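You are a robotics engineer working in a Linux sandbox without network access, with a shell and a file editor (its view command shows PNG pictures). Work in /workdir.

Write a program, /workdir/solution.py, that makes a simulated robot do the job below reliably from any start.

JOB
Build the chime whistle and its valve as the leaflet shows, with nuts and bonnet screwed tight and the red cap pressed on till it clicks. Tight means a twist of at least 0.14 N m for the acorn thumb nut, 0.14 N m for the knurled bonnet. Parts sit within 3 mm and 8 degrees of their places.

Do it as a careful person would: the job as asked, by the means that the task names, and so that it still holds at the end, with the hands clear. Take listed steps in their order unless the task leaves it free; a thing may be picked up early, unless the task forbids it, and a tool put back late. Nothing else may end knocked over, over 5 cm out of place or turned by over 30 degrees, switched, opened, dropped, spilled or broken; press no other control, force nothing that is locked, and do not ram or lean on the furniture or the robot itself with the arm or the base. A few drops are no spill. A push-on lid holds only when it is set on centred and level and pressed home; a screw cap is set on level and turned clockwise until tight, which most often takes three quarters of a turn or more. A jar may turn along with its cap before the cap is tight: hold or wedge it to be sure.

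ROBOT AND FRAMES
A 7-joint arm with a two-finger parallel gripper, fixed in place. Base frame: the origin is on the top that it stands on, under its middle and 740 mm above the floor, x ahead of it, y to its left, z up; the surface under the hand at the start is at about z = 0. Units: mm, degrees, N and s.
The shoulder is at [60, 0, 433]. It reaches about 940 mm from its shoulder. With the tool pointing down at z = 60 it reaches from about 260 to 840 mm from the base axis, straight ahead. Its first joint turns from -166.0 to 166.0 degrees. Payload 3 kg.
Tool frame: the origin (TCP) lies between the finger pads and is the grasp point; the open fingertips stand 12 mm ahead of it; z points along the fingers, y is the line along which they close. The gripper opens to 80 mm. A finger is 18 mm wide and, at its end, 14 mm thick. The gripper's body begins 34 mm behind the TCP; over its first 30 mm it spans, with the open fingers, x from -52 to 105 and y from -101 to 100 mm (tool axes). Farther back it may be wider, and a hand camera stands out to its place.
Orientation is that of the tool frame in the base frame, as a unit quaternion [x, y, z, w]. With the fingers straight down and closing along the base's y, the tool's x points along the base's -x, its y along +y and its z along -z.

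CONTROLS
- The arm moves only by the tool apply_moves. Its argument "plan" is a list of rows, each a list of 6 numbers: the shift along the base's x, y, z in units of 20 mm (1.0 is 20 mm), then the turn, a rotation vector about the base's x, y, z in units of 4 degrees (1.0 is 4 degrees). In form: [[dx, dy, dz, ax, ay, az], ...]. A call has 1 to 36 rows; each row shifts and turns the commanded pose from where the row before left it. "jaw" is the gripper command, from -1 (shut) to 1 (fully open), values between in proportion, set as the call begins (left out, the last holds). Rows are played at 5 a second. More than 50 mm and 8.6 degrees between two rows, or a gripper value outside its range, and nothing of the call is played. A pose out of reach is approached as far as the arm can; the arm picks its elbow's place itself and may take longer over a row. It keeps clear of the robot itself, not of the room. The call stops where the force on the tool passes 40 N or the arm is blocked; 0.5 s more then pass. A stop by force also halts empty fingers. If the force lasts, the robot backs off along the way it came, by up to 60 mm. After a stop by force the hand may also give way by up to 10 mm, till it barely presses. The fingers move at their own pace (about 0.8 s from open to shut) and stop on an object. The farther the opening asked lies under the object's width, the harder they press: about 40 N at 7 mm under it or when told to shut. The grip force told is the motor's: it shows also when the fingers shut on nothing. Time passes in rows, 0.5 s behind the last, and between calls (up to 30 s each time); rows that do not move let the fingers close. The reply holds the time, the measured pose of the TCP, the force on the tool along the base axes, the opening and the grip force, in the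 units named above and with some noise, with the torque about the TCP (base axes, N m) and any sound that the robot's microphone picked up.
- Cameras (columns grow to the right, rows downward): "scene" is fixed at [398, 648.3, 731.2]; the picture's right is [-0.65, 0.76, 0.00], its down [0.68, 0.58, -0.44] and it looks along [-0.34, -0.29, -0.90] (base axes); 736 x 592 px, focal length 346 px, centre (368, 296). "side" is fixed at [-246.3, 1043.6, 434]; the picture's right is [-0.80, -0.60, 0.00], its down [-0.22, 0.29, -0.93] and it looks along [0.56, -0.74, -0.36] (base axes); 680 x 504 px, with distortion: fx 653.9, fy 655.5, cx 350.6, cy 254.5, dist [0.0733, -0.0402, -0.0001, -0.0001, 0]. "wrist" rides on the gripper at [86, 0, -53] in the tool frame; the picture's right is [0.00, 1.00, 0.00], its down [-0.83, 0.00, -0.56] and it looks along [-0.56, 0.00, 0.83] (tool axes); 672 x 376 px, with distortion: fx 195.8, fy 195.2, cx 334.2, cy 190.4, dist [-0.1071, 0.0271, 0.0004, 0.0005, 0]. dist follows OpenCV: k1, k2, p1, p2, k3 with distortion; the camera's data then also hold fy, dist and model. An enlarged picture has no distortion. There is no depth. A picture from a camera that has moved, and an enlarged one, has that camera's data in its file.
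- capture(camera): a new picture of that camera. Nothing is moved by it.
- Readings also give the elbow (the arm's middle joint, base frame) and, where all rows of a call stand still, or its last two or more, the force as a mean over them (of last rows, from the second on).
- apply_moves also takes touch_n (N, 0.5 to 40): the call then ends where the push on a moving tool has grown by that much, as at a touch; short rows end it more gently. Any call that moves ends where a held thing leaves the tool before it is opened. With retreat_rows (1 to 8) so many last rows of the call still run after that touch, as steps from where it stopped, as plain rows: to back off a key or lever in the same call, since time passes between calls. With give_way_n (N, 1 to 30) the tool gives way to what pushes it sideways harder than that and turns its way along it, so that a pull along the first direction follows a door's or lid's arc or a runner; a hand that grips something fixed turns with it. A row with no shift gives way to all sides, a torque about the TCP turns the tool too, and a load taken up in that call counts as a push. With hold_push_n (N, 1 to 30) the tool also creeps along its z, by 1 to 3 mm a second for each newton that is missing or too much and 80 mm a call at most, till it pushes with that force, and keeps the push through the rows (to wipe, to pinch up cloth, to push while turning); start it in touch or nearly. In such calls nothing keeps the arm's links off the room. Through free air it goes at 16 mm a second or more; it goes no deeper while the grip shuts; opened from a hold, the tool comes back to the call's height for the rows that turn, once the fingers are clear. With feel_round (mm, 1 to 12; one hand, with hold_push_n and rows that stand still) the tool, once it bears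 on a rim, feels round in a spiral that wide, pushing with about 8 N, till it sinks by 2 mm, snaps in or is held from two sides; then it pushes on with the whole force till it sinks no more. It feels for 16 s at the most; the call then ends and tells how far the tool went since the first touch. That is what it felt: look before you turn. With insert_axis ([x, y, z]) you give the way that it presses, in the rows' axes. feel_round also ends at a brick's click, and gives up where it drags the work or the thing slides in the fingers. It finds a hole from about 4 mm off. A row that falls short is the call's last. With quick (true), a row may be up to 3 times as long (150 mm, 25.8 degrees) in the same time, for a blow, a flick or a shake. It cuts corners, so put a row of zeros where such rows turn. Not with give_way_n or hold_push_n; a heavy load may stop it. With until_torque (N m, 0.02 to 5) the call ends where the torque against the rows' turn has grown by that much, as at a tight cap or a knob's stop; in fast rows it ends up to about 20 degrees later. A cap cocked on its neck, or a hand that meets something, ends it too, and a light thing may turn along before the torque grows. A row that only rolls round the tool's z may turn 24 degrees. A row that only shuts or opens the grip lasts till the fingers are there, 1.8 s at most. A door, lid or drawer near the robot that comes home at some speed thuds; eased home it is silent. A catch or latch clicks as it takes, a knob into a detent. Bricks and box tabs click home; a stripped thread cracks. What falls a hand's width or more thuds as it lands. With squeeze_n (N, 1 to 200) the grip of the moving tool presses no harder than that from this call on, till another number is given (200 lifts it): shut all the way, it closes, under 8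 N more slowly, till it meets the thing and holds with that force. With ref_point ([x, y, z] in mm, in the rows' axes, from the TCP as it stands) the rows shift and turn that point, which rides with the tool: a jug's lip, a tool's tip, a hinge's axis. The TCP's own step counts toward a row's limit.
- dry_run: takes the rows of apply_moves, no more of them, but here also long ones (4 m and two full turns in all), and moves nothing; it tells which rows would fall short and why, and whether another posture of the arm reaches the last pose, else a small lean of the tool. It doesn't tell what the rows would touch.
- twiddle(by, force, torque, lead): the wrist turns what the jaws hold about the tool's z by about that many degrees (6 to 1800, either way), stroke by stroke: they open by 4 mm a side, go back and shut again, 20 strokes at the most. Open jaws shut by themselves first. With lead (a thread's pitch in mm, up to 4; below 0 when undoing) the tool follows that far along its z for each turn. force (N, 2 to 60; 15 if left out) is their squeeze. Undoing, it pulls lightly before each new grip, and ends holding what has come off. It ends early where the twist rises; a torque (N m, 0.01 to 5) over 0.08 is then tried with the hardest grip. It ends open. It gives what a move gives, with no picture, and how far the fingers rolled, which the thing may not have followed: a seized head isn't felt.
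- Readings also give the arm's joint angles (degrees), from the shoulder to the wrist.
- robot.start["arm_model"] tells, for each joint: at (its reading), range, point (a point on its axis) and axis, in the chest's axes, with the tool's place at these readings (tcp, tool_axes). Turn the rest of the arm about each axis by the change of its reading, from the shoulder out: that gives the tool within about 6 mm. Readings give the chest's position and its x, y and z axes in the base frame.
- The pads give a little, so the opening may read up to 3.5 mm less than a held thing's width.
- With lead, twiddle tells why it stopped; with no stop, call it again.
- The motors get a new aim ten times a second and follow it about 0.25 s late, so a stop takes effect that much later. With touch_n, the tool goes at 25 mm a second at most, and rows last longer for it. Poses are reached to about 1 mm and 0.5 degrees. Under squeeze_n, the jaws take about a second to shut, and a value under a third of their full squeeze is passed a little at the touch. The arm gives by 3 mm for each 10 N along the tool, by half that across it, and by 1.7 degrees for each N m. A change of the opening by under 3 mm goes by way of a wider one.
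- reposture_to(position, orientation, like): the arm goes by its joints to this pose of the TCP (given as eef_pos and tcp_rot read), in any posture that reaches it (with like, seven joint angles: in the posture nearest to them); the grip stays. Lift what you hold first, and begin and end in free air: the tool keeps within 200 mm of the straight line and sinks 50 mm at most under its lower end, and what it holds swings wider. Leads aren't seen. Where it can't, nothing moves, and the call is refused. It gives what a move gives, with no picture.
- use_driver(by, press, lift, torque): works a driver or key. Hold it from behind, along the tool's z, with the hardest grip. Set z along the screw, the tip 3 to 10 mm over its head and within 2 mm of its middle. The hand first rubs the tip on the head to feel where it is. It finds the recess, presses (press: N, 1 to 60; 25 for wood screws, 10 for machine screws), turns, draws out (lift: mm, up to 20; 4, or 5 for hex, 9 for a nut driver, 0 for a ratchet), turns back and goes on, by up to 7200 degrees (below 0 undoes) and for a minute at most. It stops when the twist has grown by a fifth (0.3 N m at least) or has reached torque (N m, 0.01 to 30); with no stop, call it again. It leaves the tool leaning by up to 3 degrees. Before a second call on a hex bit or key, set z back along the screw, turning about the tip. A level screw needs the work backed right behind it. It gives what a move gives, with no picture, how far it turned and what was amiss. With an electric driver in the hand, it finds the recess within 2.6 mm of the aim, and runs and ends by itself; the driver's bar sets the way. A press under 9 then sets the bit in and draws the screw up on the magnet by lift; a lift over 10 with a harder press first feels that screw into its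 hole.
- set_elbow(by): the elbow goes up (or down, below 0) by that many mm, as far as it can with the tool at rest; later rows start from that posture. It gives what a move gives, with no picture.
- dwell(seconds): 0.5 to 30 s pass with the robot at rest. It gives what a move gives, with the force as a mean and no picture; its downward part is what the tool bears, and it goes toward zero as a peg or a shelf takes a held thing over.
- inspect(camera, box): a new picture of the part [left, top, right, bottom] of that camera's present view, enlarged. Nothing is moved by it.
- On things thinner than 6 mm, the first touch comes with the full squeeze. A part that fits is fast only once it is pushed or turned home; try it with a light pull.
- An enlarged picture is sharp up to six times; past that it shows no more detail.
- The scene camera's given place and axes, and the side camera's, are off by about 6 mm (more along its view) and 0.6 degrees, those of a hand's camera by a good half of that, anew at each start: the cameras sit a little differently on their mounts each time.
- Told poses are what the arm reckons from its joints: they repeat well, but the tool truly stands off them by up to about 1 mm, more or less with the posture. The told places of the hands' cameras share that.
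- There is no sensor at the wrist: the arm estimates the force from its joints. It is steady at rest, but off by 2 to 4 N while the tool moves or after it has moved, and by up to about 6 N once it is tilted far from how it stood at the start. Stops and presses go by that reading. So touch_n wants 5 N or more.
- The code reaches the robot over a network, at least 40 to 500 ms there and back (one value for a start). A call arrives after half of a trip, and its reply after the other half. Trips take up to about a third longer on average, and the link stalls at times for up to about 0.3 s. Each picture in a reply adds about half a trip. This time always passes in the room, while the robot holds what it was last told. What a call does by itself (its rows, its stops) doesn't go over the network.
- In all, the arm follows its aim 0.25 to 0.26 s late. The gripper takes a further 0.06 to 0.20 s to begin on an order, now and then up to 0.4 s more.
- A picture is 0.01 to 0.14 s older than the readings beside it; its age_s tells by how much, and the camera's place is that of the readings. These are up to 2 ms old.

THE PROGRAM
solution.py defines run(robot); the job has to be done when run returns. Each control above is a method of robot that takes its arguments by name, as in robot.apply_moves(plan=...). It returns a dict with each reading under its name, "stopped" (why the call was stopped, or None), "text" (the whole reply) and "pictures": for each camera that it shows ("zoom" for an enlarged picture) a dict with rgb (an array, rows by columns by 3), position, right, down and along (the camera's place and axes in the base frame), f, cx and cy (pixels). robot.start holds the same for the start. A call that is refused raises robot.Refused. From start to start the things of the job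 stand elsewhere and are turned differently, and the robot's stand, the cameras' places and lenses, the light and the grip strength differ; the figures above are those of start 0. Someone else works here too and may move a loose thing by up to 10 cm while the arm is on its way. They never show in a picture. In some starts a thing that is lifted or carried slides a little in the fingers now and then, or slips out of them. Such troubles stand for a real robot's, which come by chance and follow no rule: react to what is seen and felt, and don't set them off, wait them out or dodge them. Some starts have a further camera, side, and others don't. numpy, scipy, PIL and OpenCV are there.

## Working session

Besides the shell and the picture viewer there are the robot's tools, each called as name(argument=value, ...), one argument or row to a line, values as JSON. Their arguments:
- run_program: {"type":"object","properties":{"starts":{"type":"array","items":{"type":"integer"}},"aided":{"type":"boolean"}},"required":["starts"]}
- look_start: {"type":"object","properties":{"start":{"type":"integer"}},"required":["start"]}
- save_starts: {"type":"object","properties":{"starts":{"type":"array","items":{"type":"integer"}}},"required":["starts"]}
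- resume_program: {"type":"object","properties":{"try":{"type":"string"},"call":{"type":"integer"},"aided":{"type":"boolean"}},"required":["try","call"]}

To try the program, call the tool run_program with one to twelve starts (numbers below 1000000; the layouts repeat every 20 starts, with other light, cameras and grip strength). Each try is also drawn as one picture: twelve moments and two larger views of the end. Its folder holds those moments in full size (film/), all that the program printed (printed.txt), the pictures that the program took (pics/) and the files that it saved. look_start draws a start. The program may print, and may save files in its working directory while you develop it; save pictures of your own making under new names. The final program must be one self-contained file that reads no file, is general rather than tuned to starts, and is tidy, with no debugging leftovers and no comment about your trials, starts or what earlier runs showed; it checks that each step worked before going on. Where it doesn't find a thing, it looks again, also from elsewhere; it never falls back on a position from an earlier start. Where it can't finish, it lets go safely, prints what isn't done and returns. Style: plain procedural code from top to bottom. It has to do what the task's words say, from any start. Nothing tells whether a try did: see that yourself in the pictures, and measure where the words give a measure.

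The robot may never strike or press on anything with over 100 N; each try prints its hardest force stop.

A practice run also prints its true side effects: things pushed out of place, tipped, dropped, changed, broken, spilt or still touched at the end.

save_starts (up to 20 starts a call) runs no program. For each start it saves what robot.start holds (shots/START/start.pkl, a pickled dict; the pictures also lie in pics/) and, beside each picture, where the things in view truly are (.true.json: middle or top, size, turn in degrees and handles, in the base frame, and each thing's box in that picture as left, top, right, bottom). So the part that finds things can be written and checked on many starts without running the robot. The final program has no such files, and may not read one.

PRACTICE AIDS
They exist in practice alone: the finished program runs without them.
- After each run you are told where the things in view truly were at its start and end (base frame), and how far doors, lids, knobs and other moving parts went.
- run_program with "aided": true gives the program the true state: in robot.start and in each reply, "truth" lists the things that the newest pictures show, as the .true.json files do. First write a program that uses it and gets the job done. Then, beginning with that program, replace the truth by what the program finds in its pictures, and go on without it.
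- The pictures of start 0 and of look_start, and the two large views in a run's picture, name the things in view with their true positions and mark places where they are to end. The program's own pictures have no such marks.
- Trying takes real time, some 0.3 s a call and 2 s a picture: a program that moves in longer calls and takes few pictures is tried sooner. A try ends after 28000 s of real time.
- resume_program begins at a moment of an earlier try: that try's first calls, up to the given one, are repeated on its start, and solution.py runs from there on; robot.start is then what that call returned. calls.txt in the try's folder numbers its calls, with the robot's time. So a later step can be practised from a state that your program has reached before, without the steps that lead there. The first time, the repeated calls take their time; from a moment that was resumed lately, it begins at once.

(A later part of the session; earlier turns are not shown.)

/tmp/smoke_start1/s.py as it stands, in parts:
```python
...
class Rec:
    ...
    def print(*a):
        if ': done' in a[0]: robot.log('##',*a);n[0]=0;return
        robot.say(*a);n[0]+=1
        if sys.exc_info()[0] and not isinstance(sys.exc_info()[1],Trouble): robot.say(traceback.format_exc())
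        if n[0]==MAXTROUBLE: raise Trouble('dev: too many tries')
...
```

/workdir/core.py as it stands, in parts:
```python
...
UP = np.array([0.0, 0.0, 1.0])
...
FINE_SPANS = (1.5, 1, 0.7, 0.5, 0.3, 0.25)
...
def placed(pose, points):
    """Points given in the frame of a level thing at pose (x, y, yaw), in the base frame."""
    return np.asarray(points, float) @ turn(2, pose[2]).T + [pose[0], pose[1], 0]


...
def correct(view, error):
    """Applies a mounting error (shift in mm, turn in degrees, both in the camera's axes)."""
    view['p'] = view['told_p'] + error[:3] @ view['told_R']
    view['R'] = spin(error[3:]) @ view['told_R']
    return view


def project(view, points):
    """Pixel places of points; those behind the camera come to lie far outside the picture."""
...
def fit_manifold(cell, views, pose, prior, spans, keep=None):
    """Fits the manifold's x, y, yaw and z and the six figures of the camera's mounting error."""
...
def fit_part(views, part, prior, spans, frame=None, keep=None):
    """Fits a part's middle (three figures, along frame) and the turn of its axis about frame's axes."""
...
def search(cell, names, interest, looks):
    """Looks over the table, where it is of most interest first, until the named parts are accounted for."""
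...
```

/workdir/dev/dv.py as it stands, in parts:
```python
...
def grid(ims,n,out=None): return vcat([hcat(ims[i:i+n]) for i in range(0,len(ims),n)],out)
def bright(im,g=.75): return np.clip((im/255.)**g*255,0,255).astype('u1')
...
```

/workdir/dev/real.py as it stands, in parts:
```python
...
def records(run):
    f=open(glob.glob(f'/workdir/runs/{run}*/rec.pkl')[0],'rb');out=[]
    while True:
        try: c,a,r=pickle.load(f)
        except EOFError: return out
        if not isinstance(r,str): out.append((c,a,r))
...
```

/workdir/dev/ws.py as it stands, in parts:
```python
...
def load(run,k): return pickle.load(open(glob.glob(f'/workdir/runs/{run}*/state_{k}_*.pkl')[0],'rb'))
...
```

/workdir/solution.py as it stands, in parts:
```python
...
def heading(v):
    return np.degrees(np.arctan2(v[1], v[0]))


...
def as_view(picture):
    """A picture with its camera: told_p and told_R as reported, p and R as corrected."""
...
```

View /tmp/a.png

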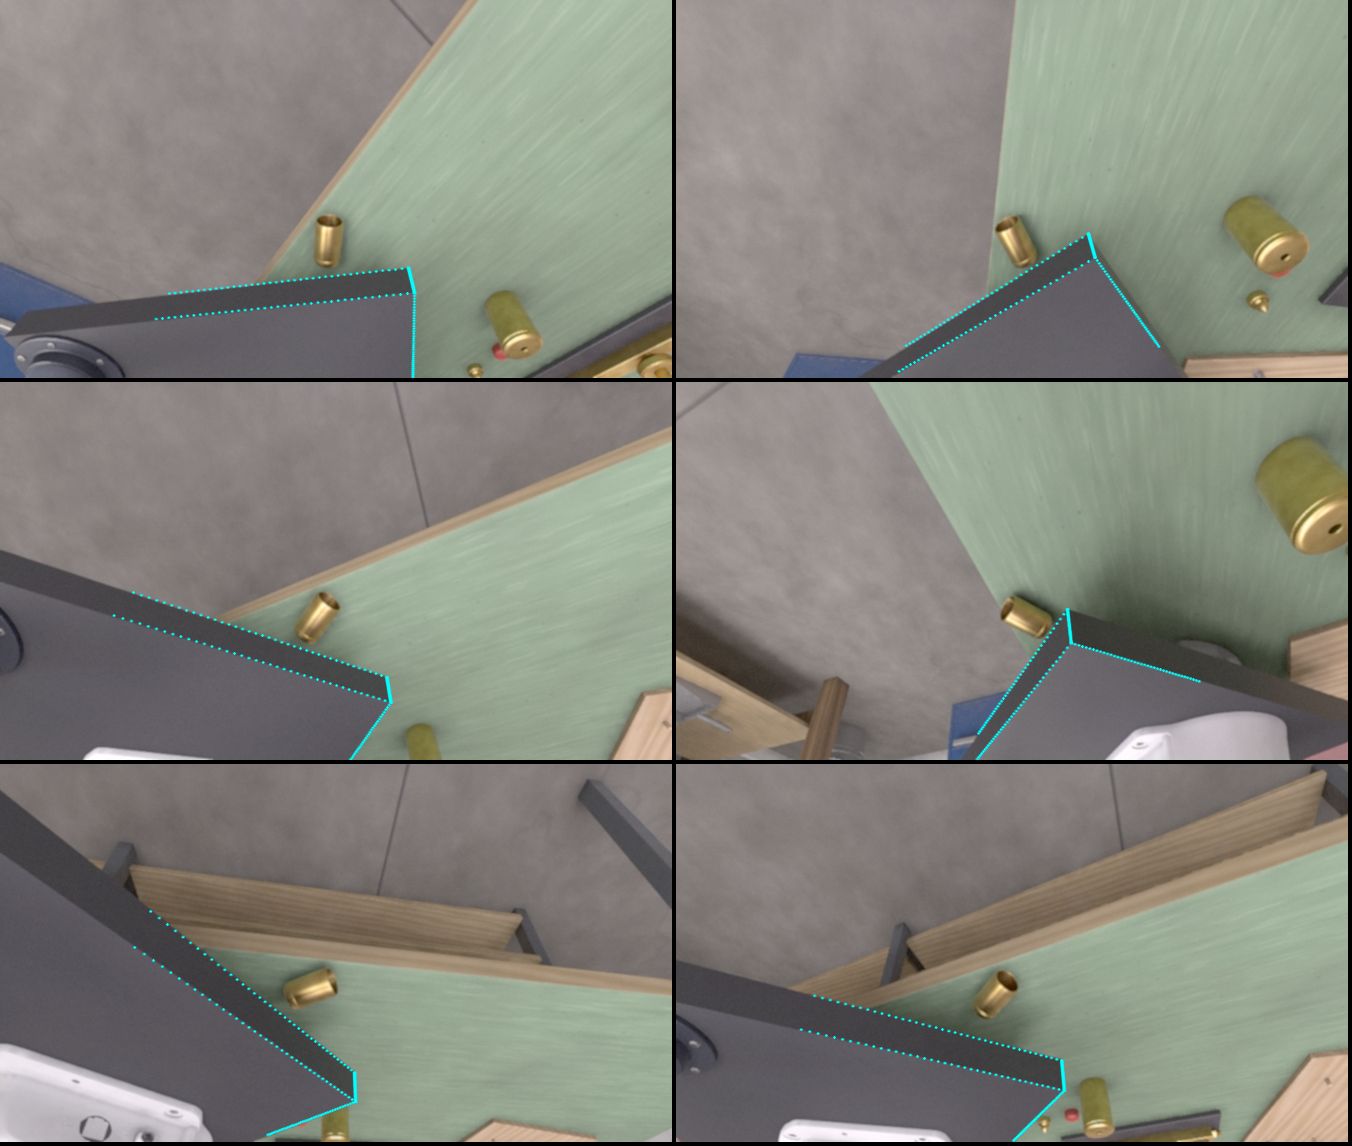

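```bash
cd /workdir; cat > /tmp/tq.py <<'E'
import re,glob,numpy as np
for d in sorted(glob.glob('runs/033_*')):
    L=open(d+'/trace.txt').read().split('\n');out=[];cur=[];tests=[];prev=None
    for i,l in enumerate(L):
        m=re.search(r'wri=\[([^\]]*)\]',l)
        if m:
            tz=float(m.group(1).split(',')[2])
            if 'jaw=-1 squeeze_n' in l and 'until' not in l: cur.append(tz)
            if 'until_torque' in l: tests.append((prev,tz,'T' if 'torque grew' in L[i+1] else '-'))
            prev=tz
        if ': done' in l and cur:
            print(d[-3:],l.split('##')[-1].strip()[:24].ljust(24),' '.join('%5.2f'%v for v in cur),'|',' '.join('%.2f>%.2f%s'%t for t in tests));cur=[];tests=[]
E
python3 /tmp/tq.py | cut -c1-200
```

```text
312 nut on the small bell: d -0.05  0.17  0.14 -0.10  0.03  0.13  0.12  0.15  0.26  0.20 | 0.07>0.03T 0.11>0.06T
312 nut on the middle bell:   0.02  0.23  0.06  0.03 -0.09  0.10  0.06  0.31  0.17  0.07 | 0.04>0.07T 0.12>0.21T
312 nut on the large bell: d  0.00  0.06  0.14  0.17  0.15  0.04  0.08  0.12  0.23  0.12 | 0.05>-0.05T 0.01>0.04T
312 bonnet: done              0.15  0.23  0.20  0.07  0.07  0.14  0.15  0.07  0.23  0.08  0.13  0.15  0.09  0.07 -0.07  0.08  0.11  0.21  0.32  0.32  0.34  0.28  0.28  0.28 | -0.01>0.13T 0.12>0.19T
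313 nut on the small bell: d  0.15  0.12  0.13  0.11  0.17  0.06  0.10  0.26  0.17  0.01 | 0.05>0.07T 0.16>0.02T
313 nut on the middle bell:   0.11  0.11  0.18  0.13  0.14  0.02  0.09  0.20  0.14  0.25 | 0.05>0.05T 0.18>0.02T
313 nut on the large bell: d  0.22  0.17  0.19  0.11  0.27  0.14  0.21  0.17  0.13  0.24 | 0.12>0.19T 0.19>0.11T
313 bonnet: done              0.14  0.05  0.13  0.15  0.15  0.13  0.14  0.06  0.17  0.08  0.41  0.21  0.32  0.23  0.36 | 0.23>0.08T 0.29>0.44- 0.20>0.07T
314 nut on the small bell: d  0.13  0.13  0.04  0.06 -0.03  0.06  0.06  0.05  0.23  0.13 | 0.07>-0.01T 0.01>-0.11T
314 nut on the middle bell:   0.04  0.10  0.12  0.06  0.10  0.05 -0.02  0.16  0.25  0.25 | 0.05>-0.07T 0.03>0.14T
314 nut on the large bell: d  0.27  0.19  0.07  0.08  0.15  0.17  0.12 -0.05 -0.06  0.18 | 0.12>-0.14T 0.07>-0.03T
314 bonnet: done              0.10 -0.13 -0.04 -0.02 -0.19 -0.10 -0.03  0.08 -0.02  0.00  0.09  0.11 -0.09 -0.14 -0.01 -0.18  0.03  0.02  0.02 | -0.01>0.18T 0.00>0.00T
315 nut on the small bell: d  0.01 -0.10 -0.10 -0.14 -0.04  0.03 -0.01 -0.17 -0.03  0.14  0.16  0.17 | -0.04>-0.02T -0.06>-0.04T
315 nut on the middle bell:   0.05  0.06 -0.01  0.08  0.09 -0.11 -0.07  0.02  0.09 -0.01 | -0.13>-0.19T -0.12>-0.27- -0.19>-0.08T
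315 nut on the large bell: d -0.01  0.01 -0.14 -0.06 -0.14  0.05 -0.11 -0.02 -0.27 -0.30 | -0.16>0.09T -0.05>-0.10T
315 bonnet: done              0.08  0.19  0.12  0.05 -0.04 -0.07  0.16  0.08  0.02 -0.06  0.20  0.16  0.31  0.21  0.22 | -0.19>0.17- -0.25>0.09- -0.16>-0.17T -0.19>0.15T
316 nut on the small bell: d  0.14  0.16  0.05  0.00  0.03  0.16  0.15  0.13  0.15  0.02 | -0.01>-0.02T -0.04>-0.04T
316 nut on the middle bell:   0.14  0.19  0.17  0.03  0.13 -0.02  0.14  0.06  0.02  0.17 | 0.09>0.01T 0.15>-0.03T
316 nut on the large bell: d  0.16  0.08  0.14  0.16  0.13  0.17  0.15  0.10  0.20  0.05 | 0.04>0.18T 0.21>0.06T
316 bonnet: done              0.14  0.22  0.08  0.16  0.13  0.20  0.18  0.20  0.14  0.18  0.22  0.16  0.14  0.31  0.46  0.39  0.43  0.36  0.40  0.49 | 0.16>0.25T 0.09>0.17T
317 nut on the small bell: d  0.01  0.09  0.05  0.25  0.24  0.16  0.10  0.25  0.34  0.45 | 0.07>0.14T 0.23>-0.08T
317 nut on the middle bell:   0.20  0.14  0.07  0.14  0.17  0.09  0.14  0.14  0.21  0.07 | 0.16>-0.10T 0.28>0.16T
317 nut on the large bell: d  0.11  0.11  0.06 -0.04  0.00  0.07  0.26  0.06  0.22  0.15 | -0.04>-0.19T 0.05>-0.09T
317 bonnet: done              0.05  0.12  0.10 -0.01  0.16  0.11  0.12 -0.06  0.08  0.15  0.15  0.13  0.20  0.06  0.19  0.24  0.23  0.35  0.16  0.21 | 0.08>-0.06T 0.03>0.01T
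318 nut on the small bell: d  0.15  0.07  0.07  0.06  0.03 -0.01 -0.05 -0.03  0.05  0.12 | 0.08>0.02T 0.07>0.03T
318 nut on the middle bell:   0.06  0.10  0.01 -0.01 -0.04 -0.01  0.13 -0.06 -0.15  0.04 | 0.03>-0.01T 0.11>-0.02T
318 nut on the large bell: d  0.01 -0.09 -0.02  0.03  0.03  0.10  0.00  0.00  0.12  0.17 | 0.05>-0.11T 0.08>0.01T
318 bonnet: done              0.12  0.03  0.00  0.00  0.01  0.08 -0.01 -0.04  0.05 -0.05  0.02 -0.09 -0.02 -0.06  0.00  0.09 -0.01  0.01 -0.05 | -0.11>0.10T -0.08>-0.14T
319 nut on the small bell: d  0.12  0.05  0.12  0.09  0.05  0.11  0.07  0.22  0.32  0.12 | 0.03>-0.01T -0.01>0.02T
319 nut on the middle bell:   0.02  0.03  0.12 -0.05  0.17  0.11  0.09  0.07  0.30  0.30 | 0.17>0.05T 0.14>0.10T
319 nut on the large bell: d  0.07 -0.01  0.09  0.18  0.06  0.02  0.08  0.13  0.06  0.16 | -0.03>-0.04T 0.06>-0.01T
319 bonnet: done              0.16  0.08 -0.10  0.13  0.01  0.02  0.06  0.02  0.01 -0.04  0.02  0.21  0.19  0.10  0.21  0.42 | 0.03>-0.05T 0.08>0.00T
320 nut on the small bell: d -0.17 -0.04 -0.12 -0.16 -0.16 -0.03 -0.14  0.04  0.09  0.15 | -0.05>0.06T 0.03>-0.10T
320 nut on the middle bell:   0.11  0.02  0.16  0.04 -0.05  0.07  0.03  0.03  0.16  0.07 | -0.22>-0.11T -0.13>-0.08T
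320 nut on the large bell: d  0.12 -0.07  0.17  0.03  0.17  0.05  0.10 -0.02  0.03  0.15 | 0.03>-0.09T -0.04>0.09T
320 bonnet: done              0.12  0.14  0.08  0.05  0.17  0.11  0.13 -0.06  0.11 -0.04  0.10 -0.02 -0.03  0.10  0.00  0.16  0.00  0.05 -0.01  0.25 | 0.10>0.05T 0.20>0.17T
321 nut on the small bell: d  0.26  0.17  0.07  0.13 -0.04  0.13 -0.01  0.17  0.10  0.06 | 0.26>0.05T -0.01>-0.02T
321 nut on the middle bell:   0.05  0.13  0.08  0.01 -0.03  0.05  0.14 -0.07  0.25  0.25 | 0.14>0.00T 0.05>-0.03T
321 nut on the large bell: d  0.12  0.14  0.16  0.18  0.22  0.07  0.03  0.03  0.14 -0.14 | -0.03>-0.01T 0.06>0.08T
321 bonnet: done              0.03  0.17  0.13 -0.02  0.03 -0.11  0.00 -0.01  0.06  0.06  0.01  0.07 -0.09  0.14 -0.02 -0.08  0.22  0.27  0.17  0.11 | 0.00>-0.01T 0.19>0.17T
322 nut on the small bell: d  0.16 -0.04  0.14  0.06 -0.09 -0.08  0.10  0.04  0.08  0.09 | 0.11>-0.11T -0.09>-0.06T
322 nut on the middle bell:  -0.19 -0.13  0.06  0.02 -0.07 -0.07 -0.03  0.17  0.16  0.14 | -0.07>-0.16T 0.03>0.03T
322 nut on the large bell: d -0.01  0.04 -0.02 -0.08 -0.09 -0.07 -0.03  0.14  0.13  0.17 | -0.01>-0.03T -0.04>-0.09T
322 bonnet: done              0.10  0.01  0.07  0.10  0.09 -0.08  0.13  0.17 -0.06  0.04 -0.08 -0.01 -0.13 -0.01  0.03  0.05  0.27  0.11  0.31  0.26 | 0.03>0.04T -0.02>0.16T
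323 nut on the small bell: d  0.09  0.17  0.04  0.11  0.23  0.12  0.15  0.20  0.19  0.14 | 0.07>-0.06T 0.06>0.06T
323 nut on the middle bell:   0.13  0.18  0.21  0.10  0.14  0.14  0.30  0.14  0.19  0.23 | 0.02>-0.10T 0.12>-0.05T
323 nut on the large bell: d -0.03  0.01  0.12 -0.01  0.11  0.09  0.03  0.11  0.13  0.24 | 0.13>0.21T 0.28>0.18- 0.16>-0.12T
323 bonnet: done              0.13  0.22  0.05  0.24  0.14  0.12  0.17  0.09  0.18  0.31  0.09  0.11  0.12  0.22  0.15  0.22  0.18  0.20  0.34  0.28  0.32  0.32  0.25  0.22  0.17 | 0.08>0.10T 0.28>0.3
```

```bash
cd /workdir; cat dev/exp3.py | head -50; grep -h "EXP\|exp" runs/032_start301/trace.txt | head -40 | cut -c1-200; cat dev/tail.py | head -90
```

```text
# ---- torque test variants (practice only)
_stroke=stroke
VAR=[(25,5,0,0),(45,5,0,0),(48,8,0,0),(48,8,1,0),(60,12,0,0),(25,5,0,1),(25,5,1,0)]
def trials(cell,step,plan,reps,tag):
    rng=np.random.default_rng(1);out={}
    for rep in range(reps):
        for v in VAR:
            angle,rate,full,pre=v;S=200 if full else SQUEEZE[step['name']]
            ph=rng.uniform(0,min(30,max(plan['span']-angle,0)))
            go(cell,*swung(*plan['pose'],plan['centre'],ph),rest=0)
            if pre: set_jaws(cell,0,squeeze_n=S)
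            st=sweep(cell,plan['centre'],min(angle,plan['span']),rate=rate,until_torque=TIGHT,**({} if pre else dict(jaw=-1,squeeze_n=S)))
            t=LAST[0]['text']
            out[v]=out.get(v,'')+('.' if not st else 'F' if 'passed its limit' in t else t.split('stopped in row ')[1].split(':')[0][-1])
            set_jaws(cell,plan['opening'],squeeze_n=200)
    go(cell,*plan['pose'],rest=0)
    cell['robot'].say(tag,step['name'],'tilt',round(np.degrees(np.arccos(-plan['pose'][1][2,2]))),' '.join(out.values()))
_send=send;LAST=[None]
def send(cell,control,**a):
    LAST[0]=_send(cell,control,**a);return LAST[0]
def stroke(cell,step,plan,angle):
    if 'seen' not in plan:
        plan['seen']=1;trials(cell,step,plan,3,'free')
        cell['built'][-1]['foot'][2]-=0
        plan['skip']=2
    if plan['skip']>0: plan['skip']-=1;return
    _stroke(cell,step,plan,angle)
def resists(cell,step,plan):
    trials(cell,step,plan,7,'tight');return True


# ---- practice tracing
import os, pickle, time, sys, traceback
def pack(r):
    r=dict(r)
    if 'pictures' in r: r['pictures']={k:dict(v,rgb=cv2.imencode('.png',np.asarray(v['rgb']))[1]) for k,v in r['pictures'].items() if k in('wrist','zoom')}
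    return r
class Rec:
    def __init__(s,robot,n=0):
        s.robot=robot;s.start=robot.start;s.Refused=robot.Refused;s.n=n;s.t=0;s.f=open('rec.pkl','wb');pickle.dump(('start',{},pack(robot.start)),s.f)
    def __getattr__(s,control):
        def call(**a):
            try: r=s.fault(control,a) or getattr(s.robot,control)(**a)
            except s.Refused as e: pickle.dump((control,a,str(e)),s.f);s.log('REFUSED',control,e);raise
            s.n+=1;s.t=r.get('time',s.t);pickle.dump((control,a,pack(r) if control in('capture','inspect') else {k:v for k,v in r.items() if k!='pictures'}),s.f);s.f.flush()
            b={k:(round(v,2) if k=='jaw' else v if k!='plan' else f'{len(v)}x{(np.sum(v,0)*[20,20,20,4,4,4]).round(1)}') for k,v in a.items() if k not in('orientation','position','like','camera')}
            s.log(s.n,control[:7],*[f'{k}={v}' for k,v in b.items()],'->',*[f'{k[:3]}={r[k]}' for k in('time','eef_pos','force','wrist_torque','opening','joint angles') if k in r])
            rest=r.get('text','').split('chest axes')[-1].split('\n')[1:] if 'eef_pos' in r else []
            if rest: s.log('    TEXT',' | '.join(rest)[:300])
            return r
        return call
    cell=mode=None
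    def fault(s,control,a):
        c=s.cell
        if not s.mode or c['held'] is None or control not in('apply_moves','reposture_to') or 'touch_n' in a: return None
        if s.mode=='lift' and control=='apply_moves': s.robot.apply_moves(plan=(np.array(a['plan'])*s.rng.uniform(.4,1)).tolist())
        elif s.mode=='swing' and control=='reposture_to':
            d=(np.array(a['position'])-c['p'])*[1,1,0];d=d*min(s.rng.uniform(.1,.6),120/(np.linalg.norm(d)+1))+[0,0,s.rng.uniform(0,60)]
            s.robot.apply_moves(plan=[(np.append(d/20,s.rng.normal(size=3)*1.2)/4).tolist()]*4)
        else: return None
        s.log('## DROP',s.mode);s.mode=None
        s.robot.apply_moves(plan=[[0]*6],jaw=min(1,(c['opening']+8)/40-1))
        return s.robot.apply_moves(plan=[[0]*6],jaw=-1)
    def log(s,*a):
        with open('trace.txt','a') as f: _print(*a,file=f)
    def say(s,*a): print(f'[{s.n} {s.t:.0f}s]',*a);s.log('##',*a)
_run,_carry,_print,_tighten=run,carry_out,print,tighten
def run(robot):
    global carry_out,print,tighten
    if DROP: tighten=lambda cell,step:None if step['name']=='nut' else _tighten(cell,step)
    np.set_printoptions(precision=2,suppress=True,linewidth=200)
    robot=Rec(robot);robot.say=lambda *a:(_print(f'[{robot.n} {robot.t:.0f}s]',*a),robot.log('##',*a));t0=time.time();n=[0];robot.rng=np.random.default_rng(int(np.abs(robot.start['pictures']['wrist']['rgb']).sum()))
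    ks=SUBSET.get(int(os.getcwd().split('start')[-1]) if 'start' in os.getcwd() else -1)
    def print(*a):
        if ': done' in a[0]: robot.log('##',*a);n[0]=0;return
        robot.say(*a);n[0]+=1
        if sys.exc_info()[0] and not isinstance(sys.exc_info()[1],Trouble): robot.say(traceback.format_exc())
        if n[0]==MAXTROUBLE: raise Trouble('dev: too many tries')
    def carry_out(cell,step):
        k=[s['title'] for s in STEPS].index(step['title'])
        if ks is not None and k not in ks: return
        if time.time()-t0>BUDGET: raise Trouble('dev: out of time')
        pickle.dump({k:v for k,v in cell.items() if k!='robot'},open(f'state_{k}_{robot.n}.pkl','wb'))
        robot.cell=cell;robot.mode=robot.rng.choice(['lift','swing']) if robot.rng.random()<DROP else None
        _carry(cell,step)
    _run(robot)
    robot.say('end, real',round(time.time()-t0),'cpu',round(time.process_time()))
```

```bash
cd /workdir; for d in runs/032_*; do echo $d; grep -h "## \(free\|tight\)" $d/trace.txt | cut -c1-200; done; grep -h "torque grew" runs/033_start312/trace.txt | head -3 | cut -c1-400; grep -l crack runs/*/trace.txt | head; ls dev
```

```text
runs/032_start215
## free nut tilt 0 ... ... ... ... ... ... ...
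## tight nut tilt 0 4.4.644 73.4953 4345447 6744634 3243634 3332233 4334464
## free bonnet tilt 15 ... ... ... ... ... ... ...
## tight bonnet tilt 15 6634345 5677433 3334454 7554447 3634534 3.25334 5543543
## free bonnet tilt 15 663 467 733 344 .63 522 554
## tight bonnet tilt 15 3663346 4687433 3334774 4453346 9.355.4 2525444 5553643
## free bonnet tilt 15 6.3 477 334 453 683 252 555
## tight bonnet tilt 15 6446346 4637443 3336254 4536364 3325536 5555454 5554653
runs/032_start301
## free nut tilt 0 ... ... ... ... ... ... ..4
## tight nut tilt 0 ...346. .79.6.3 .735.66 35744.7 6665656 ....... 4664.63
## free bonnet tilt 0 ... ... ... ... ... ... ...
## tight bonnet tilt 0 6362443 5774444 3314644 4333343 3416443 2522454 5453643
runs/032_start303
## free nut tilt 0 .3. ... ... ... ... ... ...
## tight nut tilt 0 633346. 3377434 3336656 4433337 3534425 232545. 4343654
## free bonnet tilt 0 ... ... ... ... ... ... ...
## tight bonnet tilt 0 2244232 3333364 4755334 3333433 4346343 2342.23 3334335
runs/032_start308
## free nut tilt 0 ... ... ... ... ... ... ...
## tight nut tilt 0 ....... ..7.... 77.5.76 3574336 .534.65 4...... 3633.63
    TEXT stopped in row 2: the torque grew by the amount asked; the commanded pose is now the measured one
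    TEXT stopped in row 3: the torque grew by the amount asked; the commanded pose is now the measured one
    TEXT stopped in row 3: the torque grew by the amount asked; the commanded pose is now the measured one
__pycache__
a1.py
a2.py
a3.py
aid.py
allconf.py
at.py
b1.py
base.py
c1.py
c2.py
c3.py
c4.py
c5.py
c6.py
c7.py
c8.py
cf.py
conf.py
dik.py
dv.py
ed.py
end.py
ends.py
exp.py
exp2.py
exp3.py
furn.pkl
furn.py
kin.py
lf.py
mc.py
mc2.py
mm.sh
mock.py
pics.py
pl.py
py
real.py
reconf.py
rect.py
reg.py
rp.py
rs.py
seen.py
smoke.py
st.py
steel.py
steel2.py
steel3.py
steel4.py
steel5.py
steel6.py
steel7.py
t1.py
t2.py
t3.py
t4.py
tail.py
tq.py
tr.py
tv.sh
why.py
ws.py
yaw.py
```

```bash
cd /workdir; cat > /tmp/t332.py <<'E'
from at import *
import json
cell=pickle.load(open('runs/033_start312/state_0_'+glob.glob('runs/033_start312/state_0_*')[0].split('_')[-1],'rb'))
offset,axes=cell['mount']
fs=[f for f in sorted(glob.glob('runs/034_start332/pics/*.json')) if 380<int(f.split('/')[-1][:3])<700]
for f in fs:
    j=json.load(open(f));j['rgb']=np.zeros((4,4,3));v=as_view(j);T=v['told_R'].T@axes
    print(f[-13:-5],(v['told_p']-T@offset).round(1),T[:,2].round(2),round(heading(T[:,0])))
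for run in ['033_start%d'%s for s in range(312,324)]+['032_start301','032_start308','032_start303','032_start215']:
    R=records(run)
    g=[(r[2]['grasp_force'],r[2]['opening']) for r in R if r[0]=='apply_moves' and r[1].get('jaw')==-1 and 'squeeze_n' not in r[1] and 17<r[2]['opening']<21]
    h=[(r[2]['grasp_force'],r[2]['opening']) for r in R if r[0]=='apply_moves' and r[1].get('squeeze_n')==34]
    print(run,np.median(g,0),np.median(h,0))
E
dev/py /tmp/t332.py; grep -n -i "twiddle" dev/*.py runs/0[0-2]*/solution.py | cut -c1-200 | head
```

```text
399_zoom [490.3 -29.9 192.1] [ 0.  0. -1.] 11
400_zoom [490.5 -29.9 192. ] [ 0.  0. -1.] 11
405_zoom [ 330.1 -391.8   83.4] [ 0.19 -0.09 -0.98] 155
409_zoom [ 329.9 -391.6   18.1] [ 0.19 -0.09 -0.98] 155
416_zoom [451.4   7.2 206.4] [-0.21  0.01 -0.98] -3
418_zoom [451.    7.8 166.4] [-0.21  0.01 -0.98] -3
419_zoom [451.    7.9 166.5] [-0.21  0.01 -0.98] -3
428_zoom [450.6  11.2 183.9] [ 0.17 -0.07 -0.98] 157
433_zoom [450.1   8.1 183.8] [ 0.  0. -1.] 16
467_zoom [449.6   8.8 191.7] [ 0. -0. -1.] 16
468_zoom [449.6   8.8 191.7] [ 0. -0. -1.] 16
471_zoom [ 195.3 -376.8   81.3] [-0.  0. -1.] -70
475_zoom [ 195.2 -376.8   16.4] [-0.  0. -1.] -70
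481_zoom [404.4  50.1 177.9] [-0.   -0.01 -1.  ] 12
483_zoom [404.4  50.1 177.9] [-0.   -0.01 -1.  ] 12
484_zoom [404.4  50.1 177.9] [-0.   -0.01 -1.  ] 12
494_zoom [406.1  53.6 180.6] [ 0.  0. -1.] 172
499_zoom [404.6  50.9 198.3] [-0.  0. -1.] 23
595_zoom [404.4  50.7 197.4] [-0.  0. -1.] 27
670_zoom [403.9  51.2 197.9] [ 0. -0. -1.] 27
691_zoom [403.5  51.7 192. ] [-0. -0. -1.] 27
692_zoom [403.5  51.7 192. ] [-0. -0. -1.] 27
696_zoom [522.7 -93.5  94.8] [ 0.  0. -1.] 154
033_start312 [44.   18.65] [28.95 19.  ]
033_start313 [39.  18.8] [29.1 18.8]
033_start314 [39.15 18.85] [29.55 18.7 ]
033_start315 [29.9 18.7] [29.95 19.  ]
033_start316 [31. 19.] [30.9 19. ]
033_start317 [43.1 18.8] [32.1 19. ]
033_start318 [42.1 18.7] [31.6 19. ]
033_start319 [41.1 19. ] [31.5 19. ]
033_start320 [22.85 19.  ] [23. 19.]
033_start321 [42.9 18.8] [32.15 19.  ]
033_start322 [44.25 18.9 ] [29.9 18.9]
033_start323 [39.  18.8] [29.  19.1]
032_start301 [43.95 18.8 ] [29.5 18.9]
032_start308 [45.1 18.4] [30.6 19.2]
032_start303 [39.5 19. ] [30.75 19.  ]
032_start215 [23.05 18.9 ] [23.  18.9]
runs/003_start0/solution.py:15:    r=robot.twiddle(by=200); print(time.time()-t, r['text'], list(r)); t=time.time()
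runs/009_start32/solution.py:13:            r=send(cell,'twiddle',by=720,force=25,torque=0.2,lead=1.0);say('tw',r['eef_pos'],r['time'],r['text'].split('chest axes')[-1][52:],r['joint angles'][6])
runs/010_start32/solution.py:13:            r=send(cell,'twiddle',by=720,force=25,torque=0.2,lead=1.0);say('tw',r['eef_pos'],r['time'],r['text'].split('chest axes')[-1][52:],r['joint angles'][6])
runs/011_start52/solution.py:13:            r=send(cell,'twiddle',by=720,force=25,torque=0.2,lead=1.0);say('tw',r['eef_pos'],r['time'],r['text'].split('chest axes')[-1][52:],r['joint angles'][6])
runs/014_start32/solution.py:4:    r=core.send(cell,'twiddle',**a);rep(str(a),cell,r);say('   ',r['text'].split('chest axes')[-1][52:].replace('\n',' | '),[k for k in r if k not in('text','pictures')]
runs/015_start52/solution.py:4:    r=core.send(cell,'twiddle',**a);rep(str(a),cell,r);say('   ',r['text'].split('chest axes')[-1][52:].replace('\n',' | '),[k for k in r if k not in('text','pictures')]
runs/016_start32/solution.py:4:    r=core.send(cell,'twiddle',**a);rep(str(a),cell,r);say('   ',r['text'].split('chest axes')[-1][52:].replace('\n',' | '));return r
```

```bash
cd /workdir; cat > /tmp/t332b.py <<'E'
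from at import *
import json
cell=pickle.load(open(glob.glob('runs/033_start312/state_12_*')[0],'rb'))
offset,axes=cell['mount'];ims=[]
nuts=[p for p in cell['built'] if p['name']=='nut'];cell['built']=[p for p in cell['built'] if p is not nuts[-1]]
cell['error']=np.zeros(6)
for f in ('499','595','670','691'):
    j=json.load(open(f'runs/034_start332/pics/{f}_zoom.json'));j['rgb']=np.ascontiguousarray(cv2.imread(f'runs/034_start332/pics/{f}_zoom.png')[...,::-1]);v=as_view(j);T=v['told_R'].T@axes
    v['tool']=(v['told_p']-T@offset,T,33)
    val,s,_=fit_manifold(cell,[v],cell['manifold'],[4,4,2,0.01,3,3,6,.4,.4,.4],[6,4,3,2,1.5,1,.7,.5,.4]);correct(v,val[4:])
    out=[]
    for up in (0,1.5,3,4.5,6):
        part=dict(name='nut',axis=UP,foot=placed(val[:3],[26,0,133+up]))
        fit,su=fit_part([v],part,[.15,.15,3,.3,.3,.01],FINE_SPANS);out.append((round(su,2),round(fit['foot'][2],1)))
    print(f,val[:3].round(1),round(s,2),max(out))
    c=project(v,placed(val[:3],[26,0,138])).astype(int);im=cv2.copyMakeBorder(bright(v['rgb']),80,80,80,80,0)[c[1]:c[1]+160,c[0]:c[0]+160]
    ims.append(txt(cv2.resize(im,None,fx=2.5,fy=2.5,interpolation=cv2.INTER_CUBIC),(f,)))
grid(ims,4,'/tmp/a.png')
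E
dev/py /tmp/t332b.py; for r in 009 014 015 016; do cat runs/${r}_*/printed.txt | cut -c1-260 | tail -14; done
```

```text
499 [423.7  35.  136.9] 0.67 (np.float64(0.72), np.float64(138.5))
595 [423.   35.5 136.5] 0.69 (np.float64(0.65), np.float64(133.2))
670 [422.7  35.7 136.2] 0.69 (np.float64(0.69), np.float64(133.3))
691 [422.8  35.8 136.2] 0.68 (np.float64(0.66), np.float64(133.2))
(-3, 0) [-2.1 -0.7  9.5] False [ 0.53 -0.88  0.4 ]
(-2.25, 0) [-1.9 -0.8  9. ] False [ 0.75 -1.68  0.3 ]
(-1.5, 0) [-1.5 -0.4  9.9] False [-0.48 -0.62  0.4 ]
(-0.75, 0) [-1.1 -0.5  4.6] True [-0.92  0.37  1.2 ]
(0, 0) [-0.7 -0.6  3.9] True [-2.53  0.92 -0.81]
(0.75, 0) [-0.3  0.2  2.9] True [-3.5  -0.01 -1.71]
(1.5, 0) [-0.  -0.5  3.2] True [-2.01  0.14 -0.01]
(2.25, 0) [ 0.7 -0.5  2.4] True [-4.    0.18 -1.61]
(3, 0) [ 3.2 -0.3  1.5] True [-0.41  0.19  0.1 ]
(0, -2) [-1.  -1.2  4.4] True [-1.63  0.75  1.1 ]
(0, -1) [-0.9 -0.6  3.8] True [-0.23  0.89  1.5 ]
(0, 1) [-0.5  0.5  3.2] True [-1.91  0.34 -1.1 ]
(0, 2) [-0.1  0.8  2.7] True [-0.92 -2.53 -0.21]
0.2 az -122.1 [491.3 -29.2 120.1] F [-1.0, -1.7, 1.2] T -0.06 o 19.0 q57 [-16.0, -49.6] t 366.6 stopped in row 3: the torque grew by the amount asked; the commanded pose is now the measured one [[230.0, -200.0]]
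open az -122.1 [491.3 -29.2 120.1] F [-0.9, -1.6, 0.3] T 0.0 o 29.9 q57 [-16.0, -49.7] t 367.8 None [[230.0, -200.0]]
free az -119.1 [491.4 -28.5 120.8] F [-1.0, -0.9, 0.7] T 0.06 o 29.9 q57 [-16.8, -52.2] t 372.0 None [[230.0, -190.0]]
0.25 az -178.9 [491.4 -29.  121.1] F [-0.6, -1.2, -0.8] T 0.1 o 19.1 q57 [2.9, -7.1] t 377.6 None [[170.0, -250.0]]
open az -179.4 [491.4 -29.  121.1] F [-0.8, -1.5, -0.5] T 0.01 o 30.1 q57 [3.1, -6.8] t 378.9 None [[170.0, -250.0]]
free az -119.1 [491.5 -29.1 120.8] F [-1.4, -0.6, -0.6] T 0.04 o 30.1 q57 [-17.6, -51.5] t 381.7 None [[230.0, -190.0]]
0.3 az -129.1 [491.5 -28.8 120.8] F [-1.1, -0.8, -0.2] T -0.03 o 19.2 q57 [-14.4, -43.9] t 384.3 stopped in row 3: the torque grew by the amount asked; the commanded pose is now the measured one [[220.0, -200.0]]
open az -129.1 [491.5 -28.8 120.8] F [-0.5, -0.9, -0.6] T 0.04 o 30.1 q57 [-14.4, -43.9] t 385.5 None [[220.0, -200.0]]
free az -118.7 [491.7 -29.1 120.4] F [-0.2, -0.4, -0.8] T 0.14 o 30.1 q57 [-18.3, -51.5] t 389.6 None [[230.0, -190.0]]
0.4 az -178.9 [491.9 -29.  121.2] F [0.6, 0.8, -0.7] T 0.16 o 19.0 q57 [2.1, -6.6] t 394.8 None [[170.0, -250.0]]
open az -178.9 [491.9 -29.  121.2] F [-0.3, -1.1, 0.5] T 0.14 o 30.0 q57 [2.2, -6.6] t 396.5 None [[170.0, -250.0]]
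free az -118.8 [491.7 -28.9 120.9] F [-1.0, -0.9, 0.1] T 0.01 o 30.0 q57 [-18.5, -51.3] t 399.4 None [[230.0, -190.0]]
0.5 az -178.9 [491.4 -29.  120.7] F [-0.5, -0.5, 0.3] T 0.19 o 19.2 q57 [1.8, -6.4] t 404.9 None [[170.0, -250.0]]
open az -179.0 [491.4 -29.  120.6] F [-0.7, 0.0, -0.5] T 0.16 o 30.2 q57 [1.9, -6.3] t 406.3 None [[170.0, -250.0]]
    ] | fingers rolled: 60.0 | strokes: 2 | stopped: the twist at the wrist rose to the torque asked for ['elbow', 'chest position', 'chest axes', 'fingers rolled', 'strokes']
{'by': 90, 'force': 15, 'torque': 0.2, 'lead': 1.5} az -113.0 [347.4  93.4  77.5] F [1.4, -0.7, 1.2] T 0.11 o 39.1 q57 [-13.2, -38.8] t 351.1 the twist at the wrist rose to the torque asked for []
    ] | fingers rolled: 60.0 | strokes: 2 | stopped: the twist at the wrist rose to the torque asked for ['elbow', 'chest position', 'chest axes', 'fingers rolled', 'strokes']
Traceback (most recent call last):
  File "solution.py", line 23, in run
    go(cell,p*[1,1,0]+UP*cell['p'][2],R)
    ~~^^^^^^^^^^^^^^^^^^^^^^^^^^^^^^^^^^
  File "/workdir/core.py", line 643, in go
    raise Trouble(f"a move fell short ({reply['stopped']})")
core.Trouble: a move fell short (None)
    ] | fingers rolled: 18.0 | strokes: 2 | stopped: the twist at the wrist rose to the torque asked for
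   NUT [([491.0, -29.0, 118.0], -87.0)]
{'by': 90, 'force': 60, 'torque': 0.2, 'lead': 1.0} az 159.8 [492.  -28.6 120.2] F [-0.9, -1.5, -1.1] T 0.05 o 30.6 q57 [12.4, 7.2] t 378.8 the twist at the wrist rose to the torque asked for []
    ] | fingers rolled: 39.0 | strokes: 2 | stopped: the twist at the wrist rose to the torque asked for
   NUT [([491.0, -29.0, 118.0], -88.0)]
{'by': 90, 'force': 60, 'torque': 0.2, 'lead': 1.0} az 90.6 [491.7 -28.  119.8] F [-0.7, -1.2, -0.9] T 0.09 o 31.3 q57 [33.5, 60.9] t 389.7 None []
    ] | fingers rolled: 90.0 | strokes: 2
   NUT [([491.0, -29.0, 118.0], -91.0)]
0 az -179.0 [490.7 -28.6 119.7] F [-3.1, 3.3, -1.0] T 0.1 o 19.3 q57 [4.6, -8.4] t 398.1 None [[170.0, -250.0]]
   NUT [([491.0, -29.0, 118.0], -91.0)]
1 az -179.0 [491.2 -28.6 119.6] F [-1.9, 1.7, -0.3] T 0.23 o 19.3 q57 [4.0, -8.0] t 405.5 None [[170.0, -250.0]]
   NUT [([491.0, -29.0, 118.0], -93.0)]
2 az -178.9 [491.4 -28.5 119.5] F [-3.3, 2.1, 0.3] T 0.11 o 19.3 q57 [3.1, -7.3] t 413.6 None [[170.0, -250.0]]
   NUT [([491.0, -29.0, 118.0], -94.0)]
```

View /tmp/a.png

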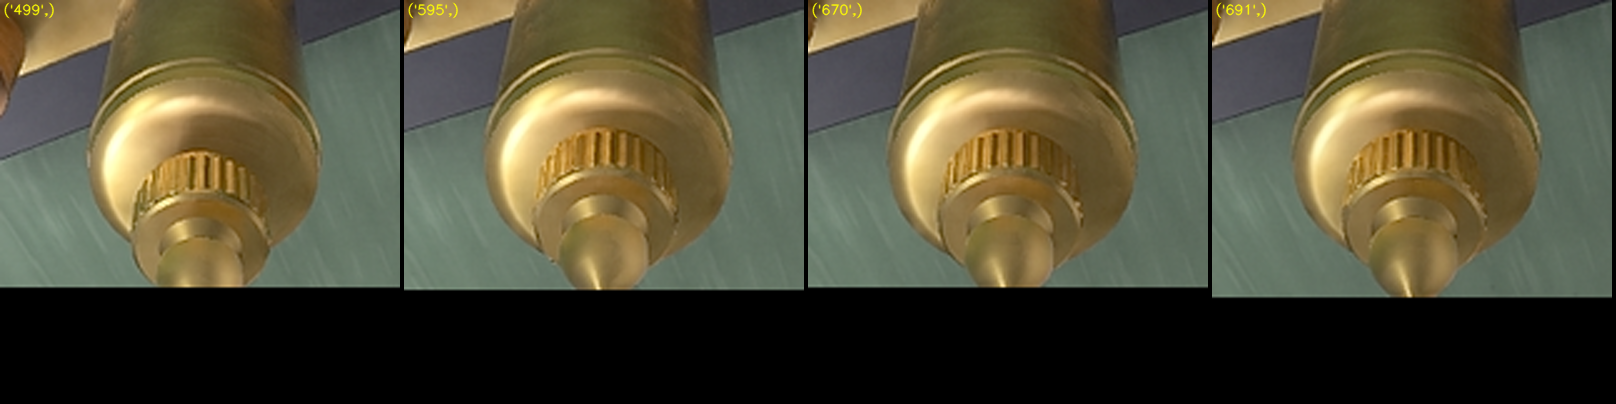

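```bash
cd /workdir; ls; cmp solution.py cores/plain_034.py && echo same; diff solution.py core.py; wc -l solution.py; cat src/80_screw.py
```

```text
__pycache__
build.sh
core.py
cores
dev
mk.sh
mont.py
pics
runs
shots
solution.py
src
src_old1
src_old2
start0
same
1595c1595
<     leans = STANDING_LEANS if tilt < 8 else UPTURNED_LEANS if tilt > 160 else range(-128 if makeshift else -72, 130, 8)
---
>     leans = STANDING_LEANS if tilt < 8 else UPTURNED_LEANS if tilt > 160 else range(-128, 154, 8) if makeshift else range(-72, 130, 8)
2417 solution.py
# ---------------------------------------------------------------- screwing and pressing

def sweep(cell, centre, angle, sink=0.0, rate=24, **options):
    """Turns the hand clockwise about the vertical line through a centre. Tells whether it was stopped."""
    p, R = cell['aim']
    rolling = R[2, 2] < -0.9995 and np.linalg.norm((p - centre)[:2]) < 0.01
    count = int(abs(angle) / min(rate, 24 if rolling else 8) - 0.001) + 1
    places = [swung(p, R, centre, angle * share)[0] - sink * share * UP for share in np.linspace(0, 1, count + 1)]
    rows = [np.append(shift / 20, (R[:, 2] if rolling else -UP) * angle / count / 4).tolist() for shift in np.diff(places, axis=0)]
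    if send(cell, 'apply_moves', plan=[[0.0] * 6] * ('jaw' in options) + rows, **options)['stopped']:
        return True
    cell['aim'] = places[-1], swung(p, R, centre, angle)[1]
    return False


def start_thread(cell, step):
    """Gives the held part its first turn on the thread, pressing lightly."""
    p, R = cell['p'] - 1.2 * UP, upright_frame(cell['held'], heading(np.cross(UP, cell['R'][:, 1])))
    centre = p + R @ cell['held']['foot']
    slide(cell, p, R, rest=0)
    angle = turning_room(room_of(cell), p, R, centre, cell['held']['width'] + 8, cell['joints'], 1)[0]
    if angle > 0:
        sweep(cell, centre, min(angle, 200 if R[2, 2] < -0.95 else 90), rate=8 if R[2, 2] < -0.95 else 4)


def resists(cell, step, plan):
    """Tries a nut or bonnet with short turns, gripping harder after a miss. Tells whether it stands up
    twice to the twist that counts as tight."""
    held = 0
    for attempt in range(4):
        squeeze = SQUEEZE[step['name']] if held == attempt else 200
        held += sweep(cell, plan['centre'], min(48, plan['span']), rate=8, jaw=-1, squeeze_n=squeeze, until_torque=TIGHT)
        set_jaws(cell, plan['opening'], squeeze_n=200)
        go(cell, *plan['pose'], rest=0)
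        if held == 2:
            return True
    return False


def stroke(cell, step, plan, angle):
    """Grips a nut or bonnet, turns it by an angle, lets go and turns back. Once it is tight, the fingers slip on it."""
    (p, R), centre, sink = plan['pose'], plan['centre'], PITCH * angle / 360
    stopped = sweep(cell, centre, angle, sink, jaw=-1, squeeze_n=SQUEEZE[step['name']])
    if not -3.5 < cell['opening'] - SHAPES[step['name']]['grips'][0][1] < 2.5:
        cell['lost'] = cell['built'].pop()['name'], centre
        raise Trouble(f"the {step['name']} is not between the fingers")
    if stopped:
        set_jaws(cell, plan['opening'], squeeze_n=200)
        angle, sink = angle / 2 - spin_of(cell['R'] @ swung(p, R, centre, angle / 2)[1].T)[2], 0
        go(cell, *swung(p, R, centre, angle), rest=0)
    if sweep(cell, centre, -angle, -sink, jaw=plan['opening'] / 40 - 1, squeeze_n=200):
        raise Trouble(f"the hand was stopped as it turned round the {step['name']}")
    part = cell['built'][-1]
    part['foot'] = part['foot'] - UP * min(PITCH * angle / 360, part['foot'][2] - step['tight'])


def tighten(cell, step):
    """Screws a started nut or bonnet down, stroke by stroke, until it is tight."""
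    plan = plan_strokes(dict(cell, built=cell['built'][:-1]), step)
    if plan is None or plan['span'] < 20:
        raise Trouble(f"there is no room to turn the {step['name']}")
    p, R = plan['pose']
    cell['tried'].append((p, R))
    travel(cell, p + 50 * UP, R, plan['posture'], opening=plan['opening'] + 6)
    if track_manifold(cell) > 3:
        raise Trouble('the manifold has moved')
    shift = (placed(cell['manifold'], step['over']) - plan['centre']) * [1, 1, 0]
    plan.update(pose=(p + shift, R), centre=plan['centre'] + shift)
    go(cell, p + shift + 28 * UP, R, rest=0, jaw=plan['opening'] / 40 - 1)
    go(cell, p + shift, speed=25, touch_n=10)
    for turns in [(cell['built'][-1]['foot'][2] - step['tight']) / PITCH + 1.7] + [1] * 3:
        count = int(np.ceil(360 * turns / min(plan['span'], 275)))
        for _ in range(count):
            stroke(cell, step, plan, 360 * turns / count)
        if resists(cell, step, plan):
            break
    else:
        raise Trouble(f"the {step['name']} does not get tight")
    rise(cell, 180)
    track_manifold(cell)
    if not seated(cell, step, step['tight']):
        cell['lost'] = cell['built'].pop()['name'], plan['centre']
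        raise Trouble(f"the {step['name']} is not down on its seat")


def press_home(cell, step):
    """Presses the cap down with the shut fingertips until it clicks."""
    room, ways = room_of(cell), []
    top = placed(cell['manifold'], step['over']) * [1, 1, 0] + (step['home'] + SHAPES['cap']['height'] + 12) * UP
    for R in tool_frame(np.arange(0, 360, 20)):
        found = posture_for(room, top, R, cell['joints'], 0.01, [top + 30 * UP])
        if found and hand_clearance(room_of(dict(cell, built=cell['built'][:-1])), top - 8 * UP, R, 6) > 0:
            ways.append((found[1] + tried_before(cell, top, R), R, found[0]))
    if not ways:
        raise Trouble('there is no room to press the cap')
    _, R, posture = min(ways, key=lambda way: way[0])
    cell['tried'].append((top, R))
    travel(cell, top + 30 * UP, R, posture, opening=0)
    if track_manifold(cell) > 2:
        raise Trouble('the manifold has moved')
    for force in (25, 31):
        if not cell['clicked']:
            go(cell, top + 10 * UP, rest=2)
            slide(cell, top - 16 * UP, speed=10, touch_n=force)
    rise(cell, 170)
    if not seated(cell, step, step['home']):
        cell['lost'] = cell['built'].pop()['name'], top
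        raise Trouble('the cap is not on its stem')
    if not cell['clicked']:
        raise Trouble('the cap has not clicked')
```

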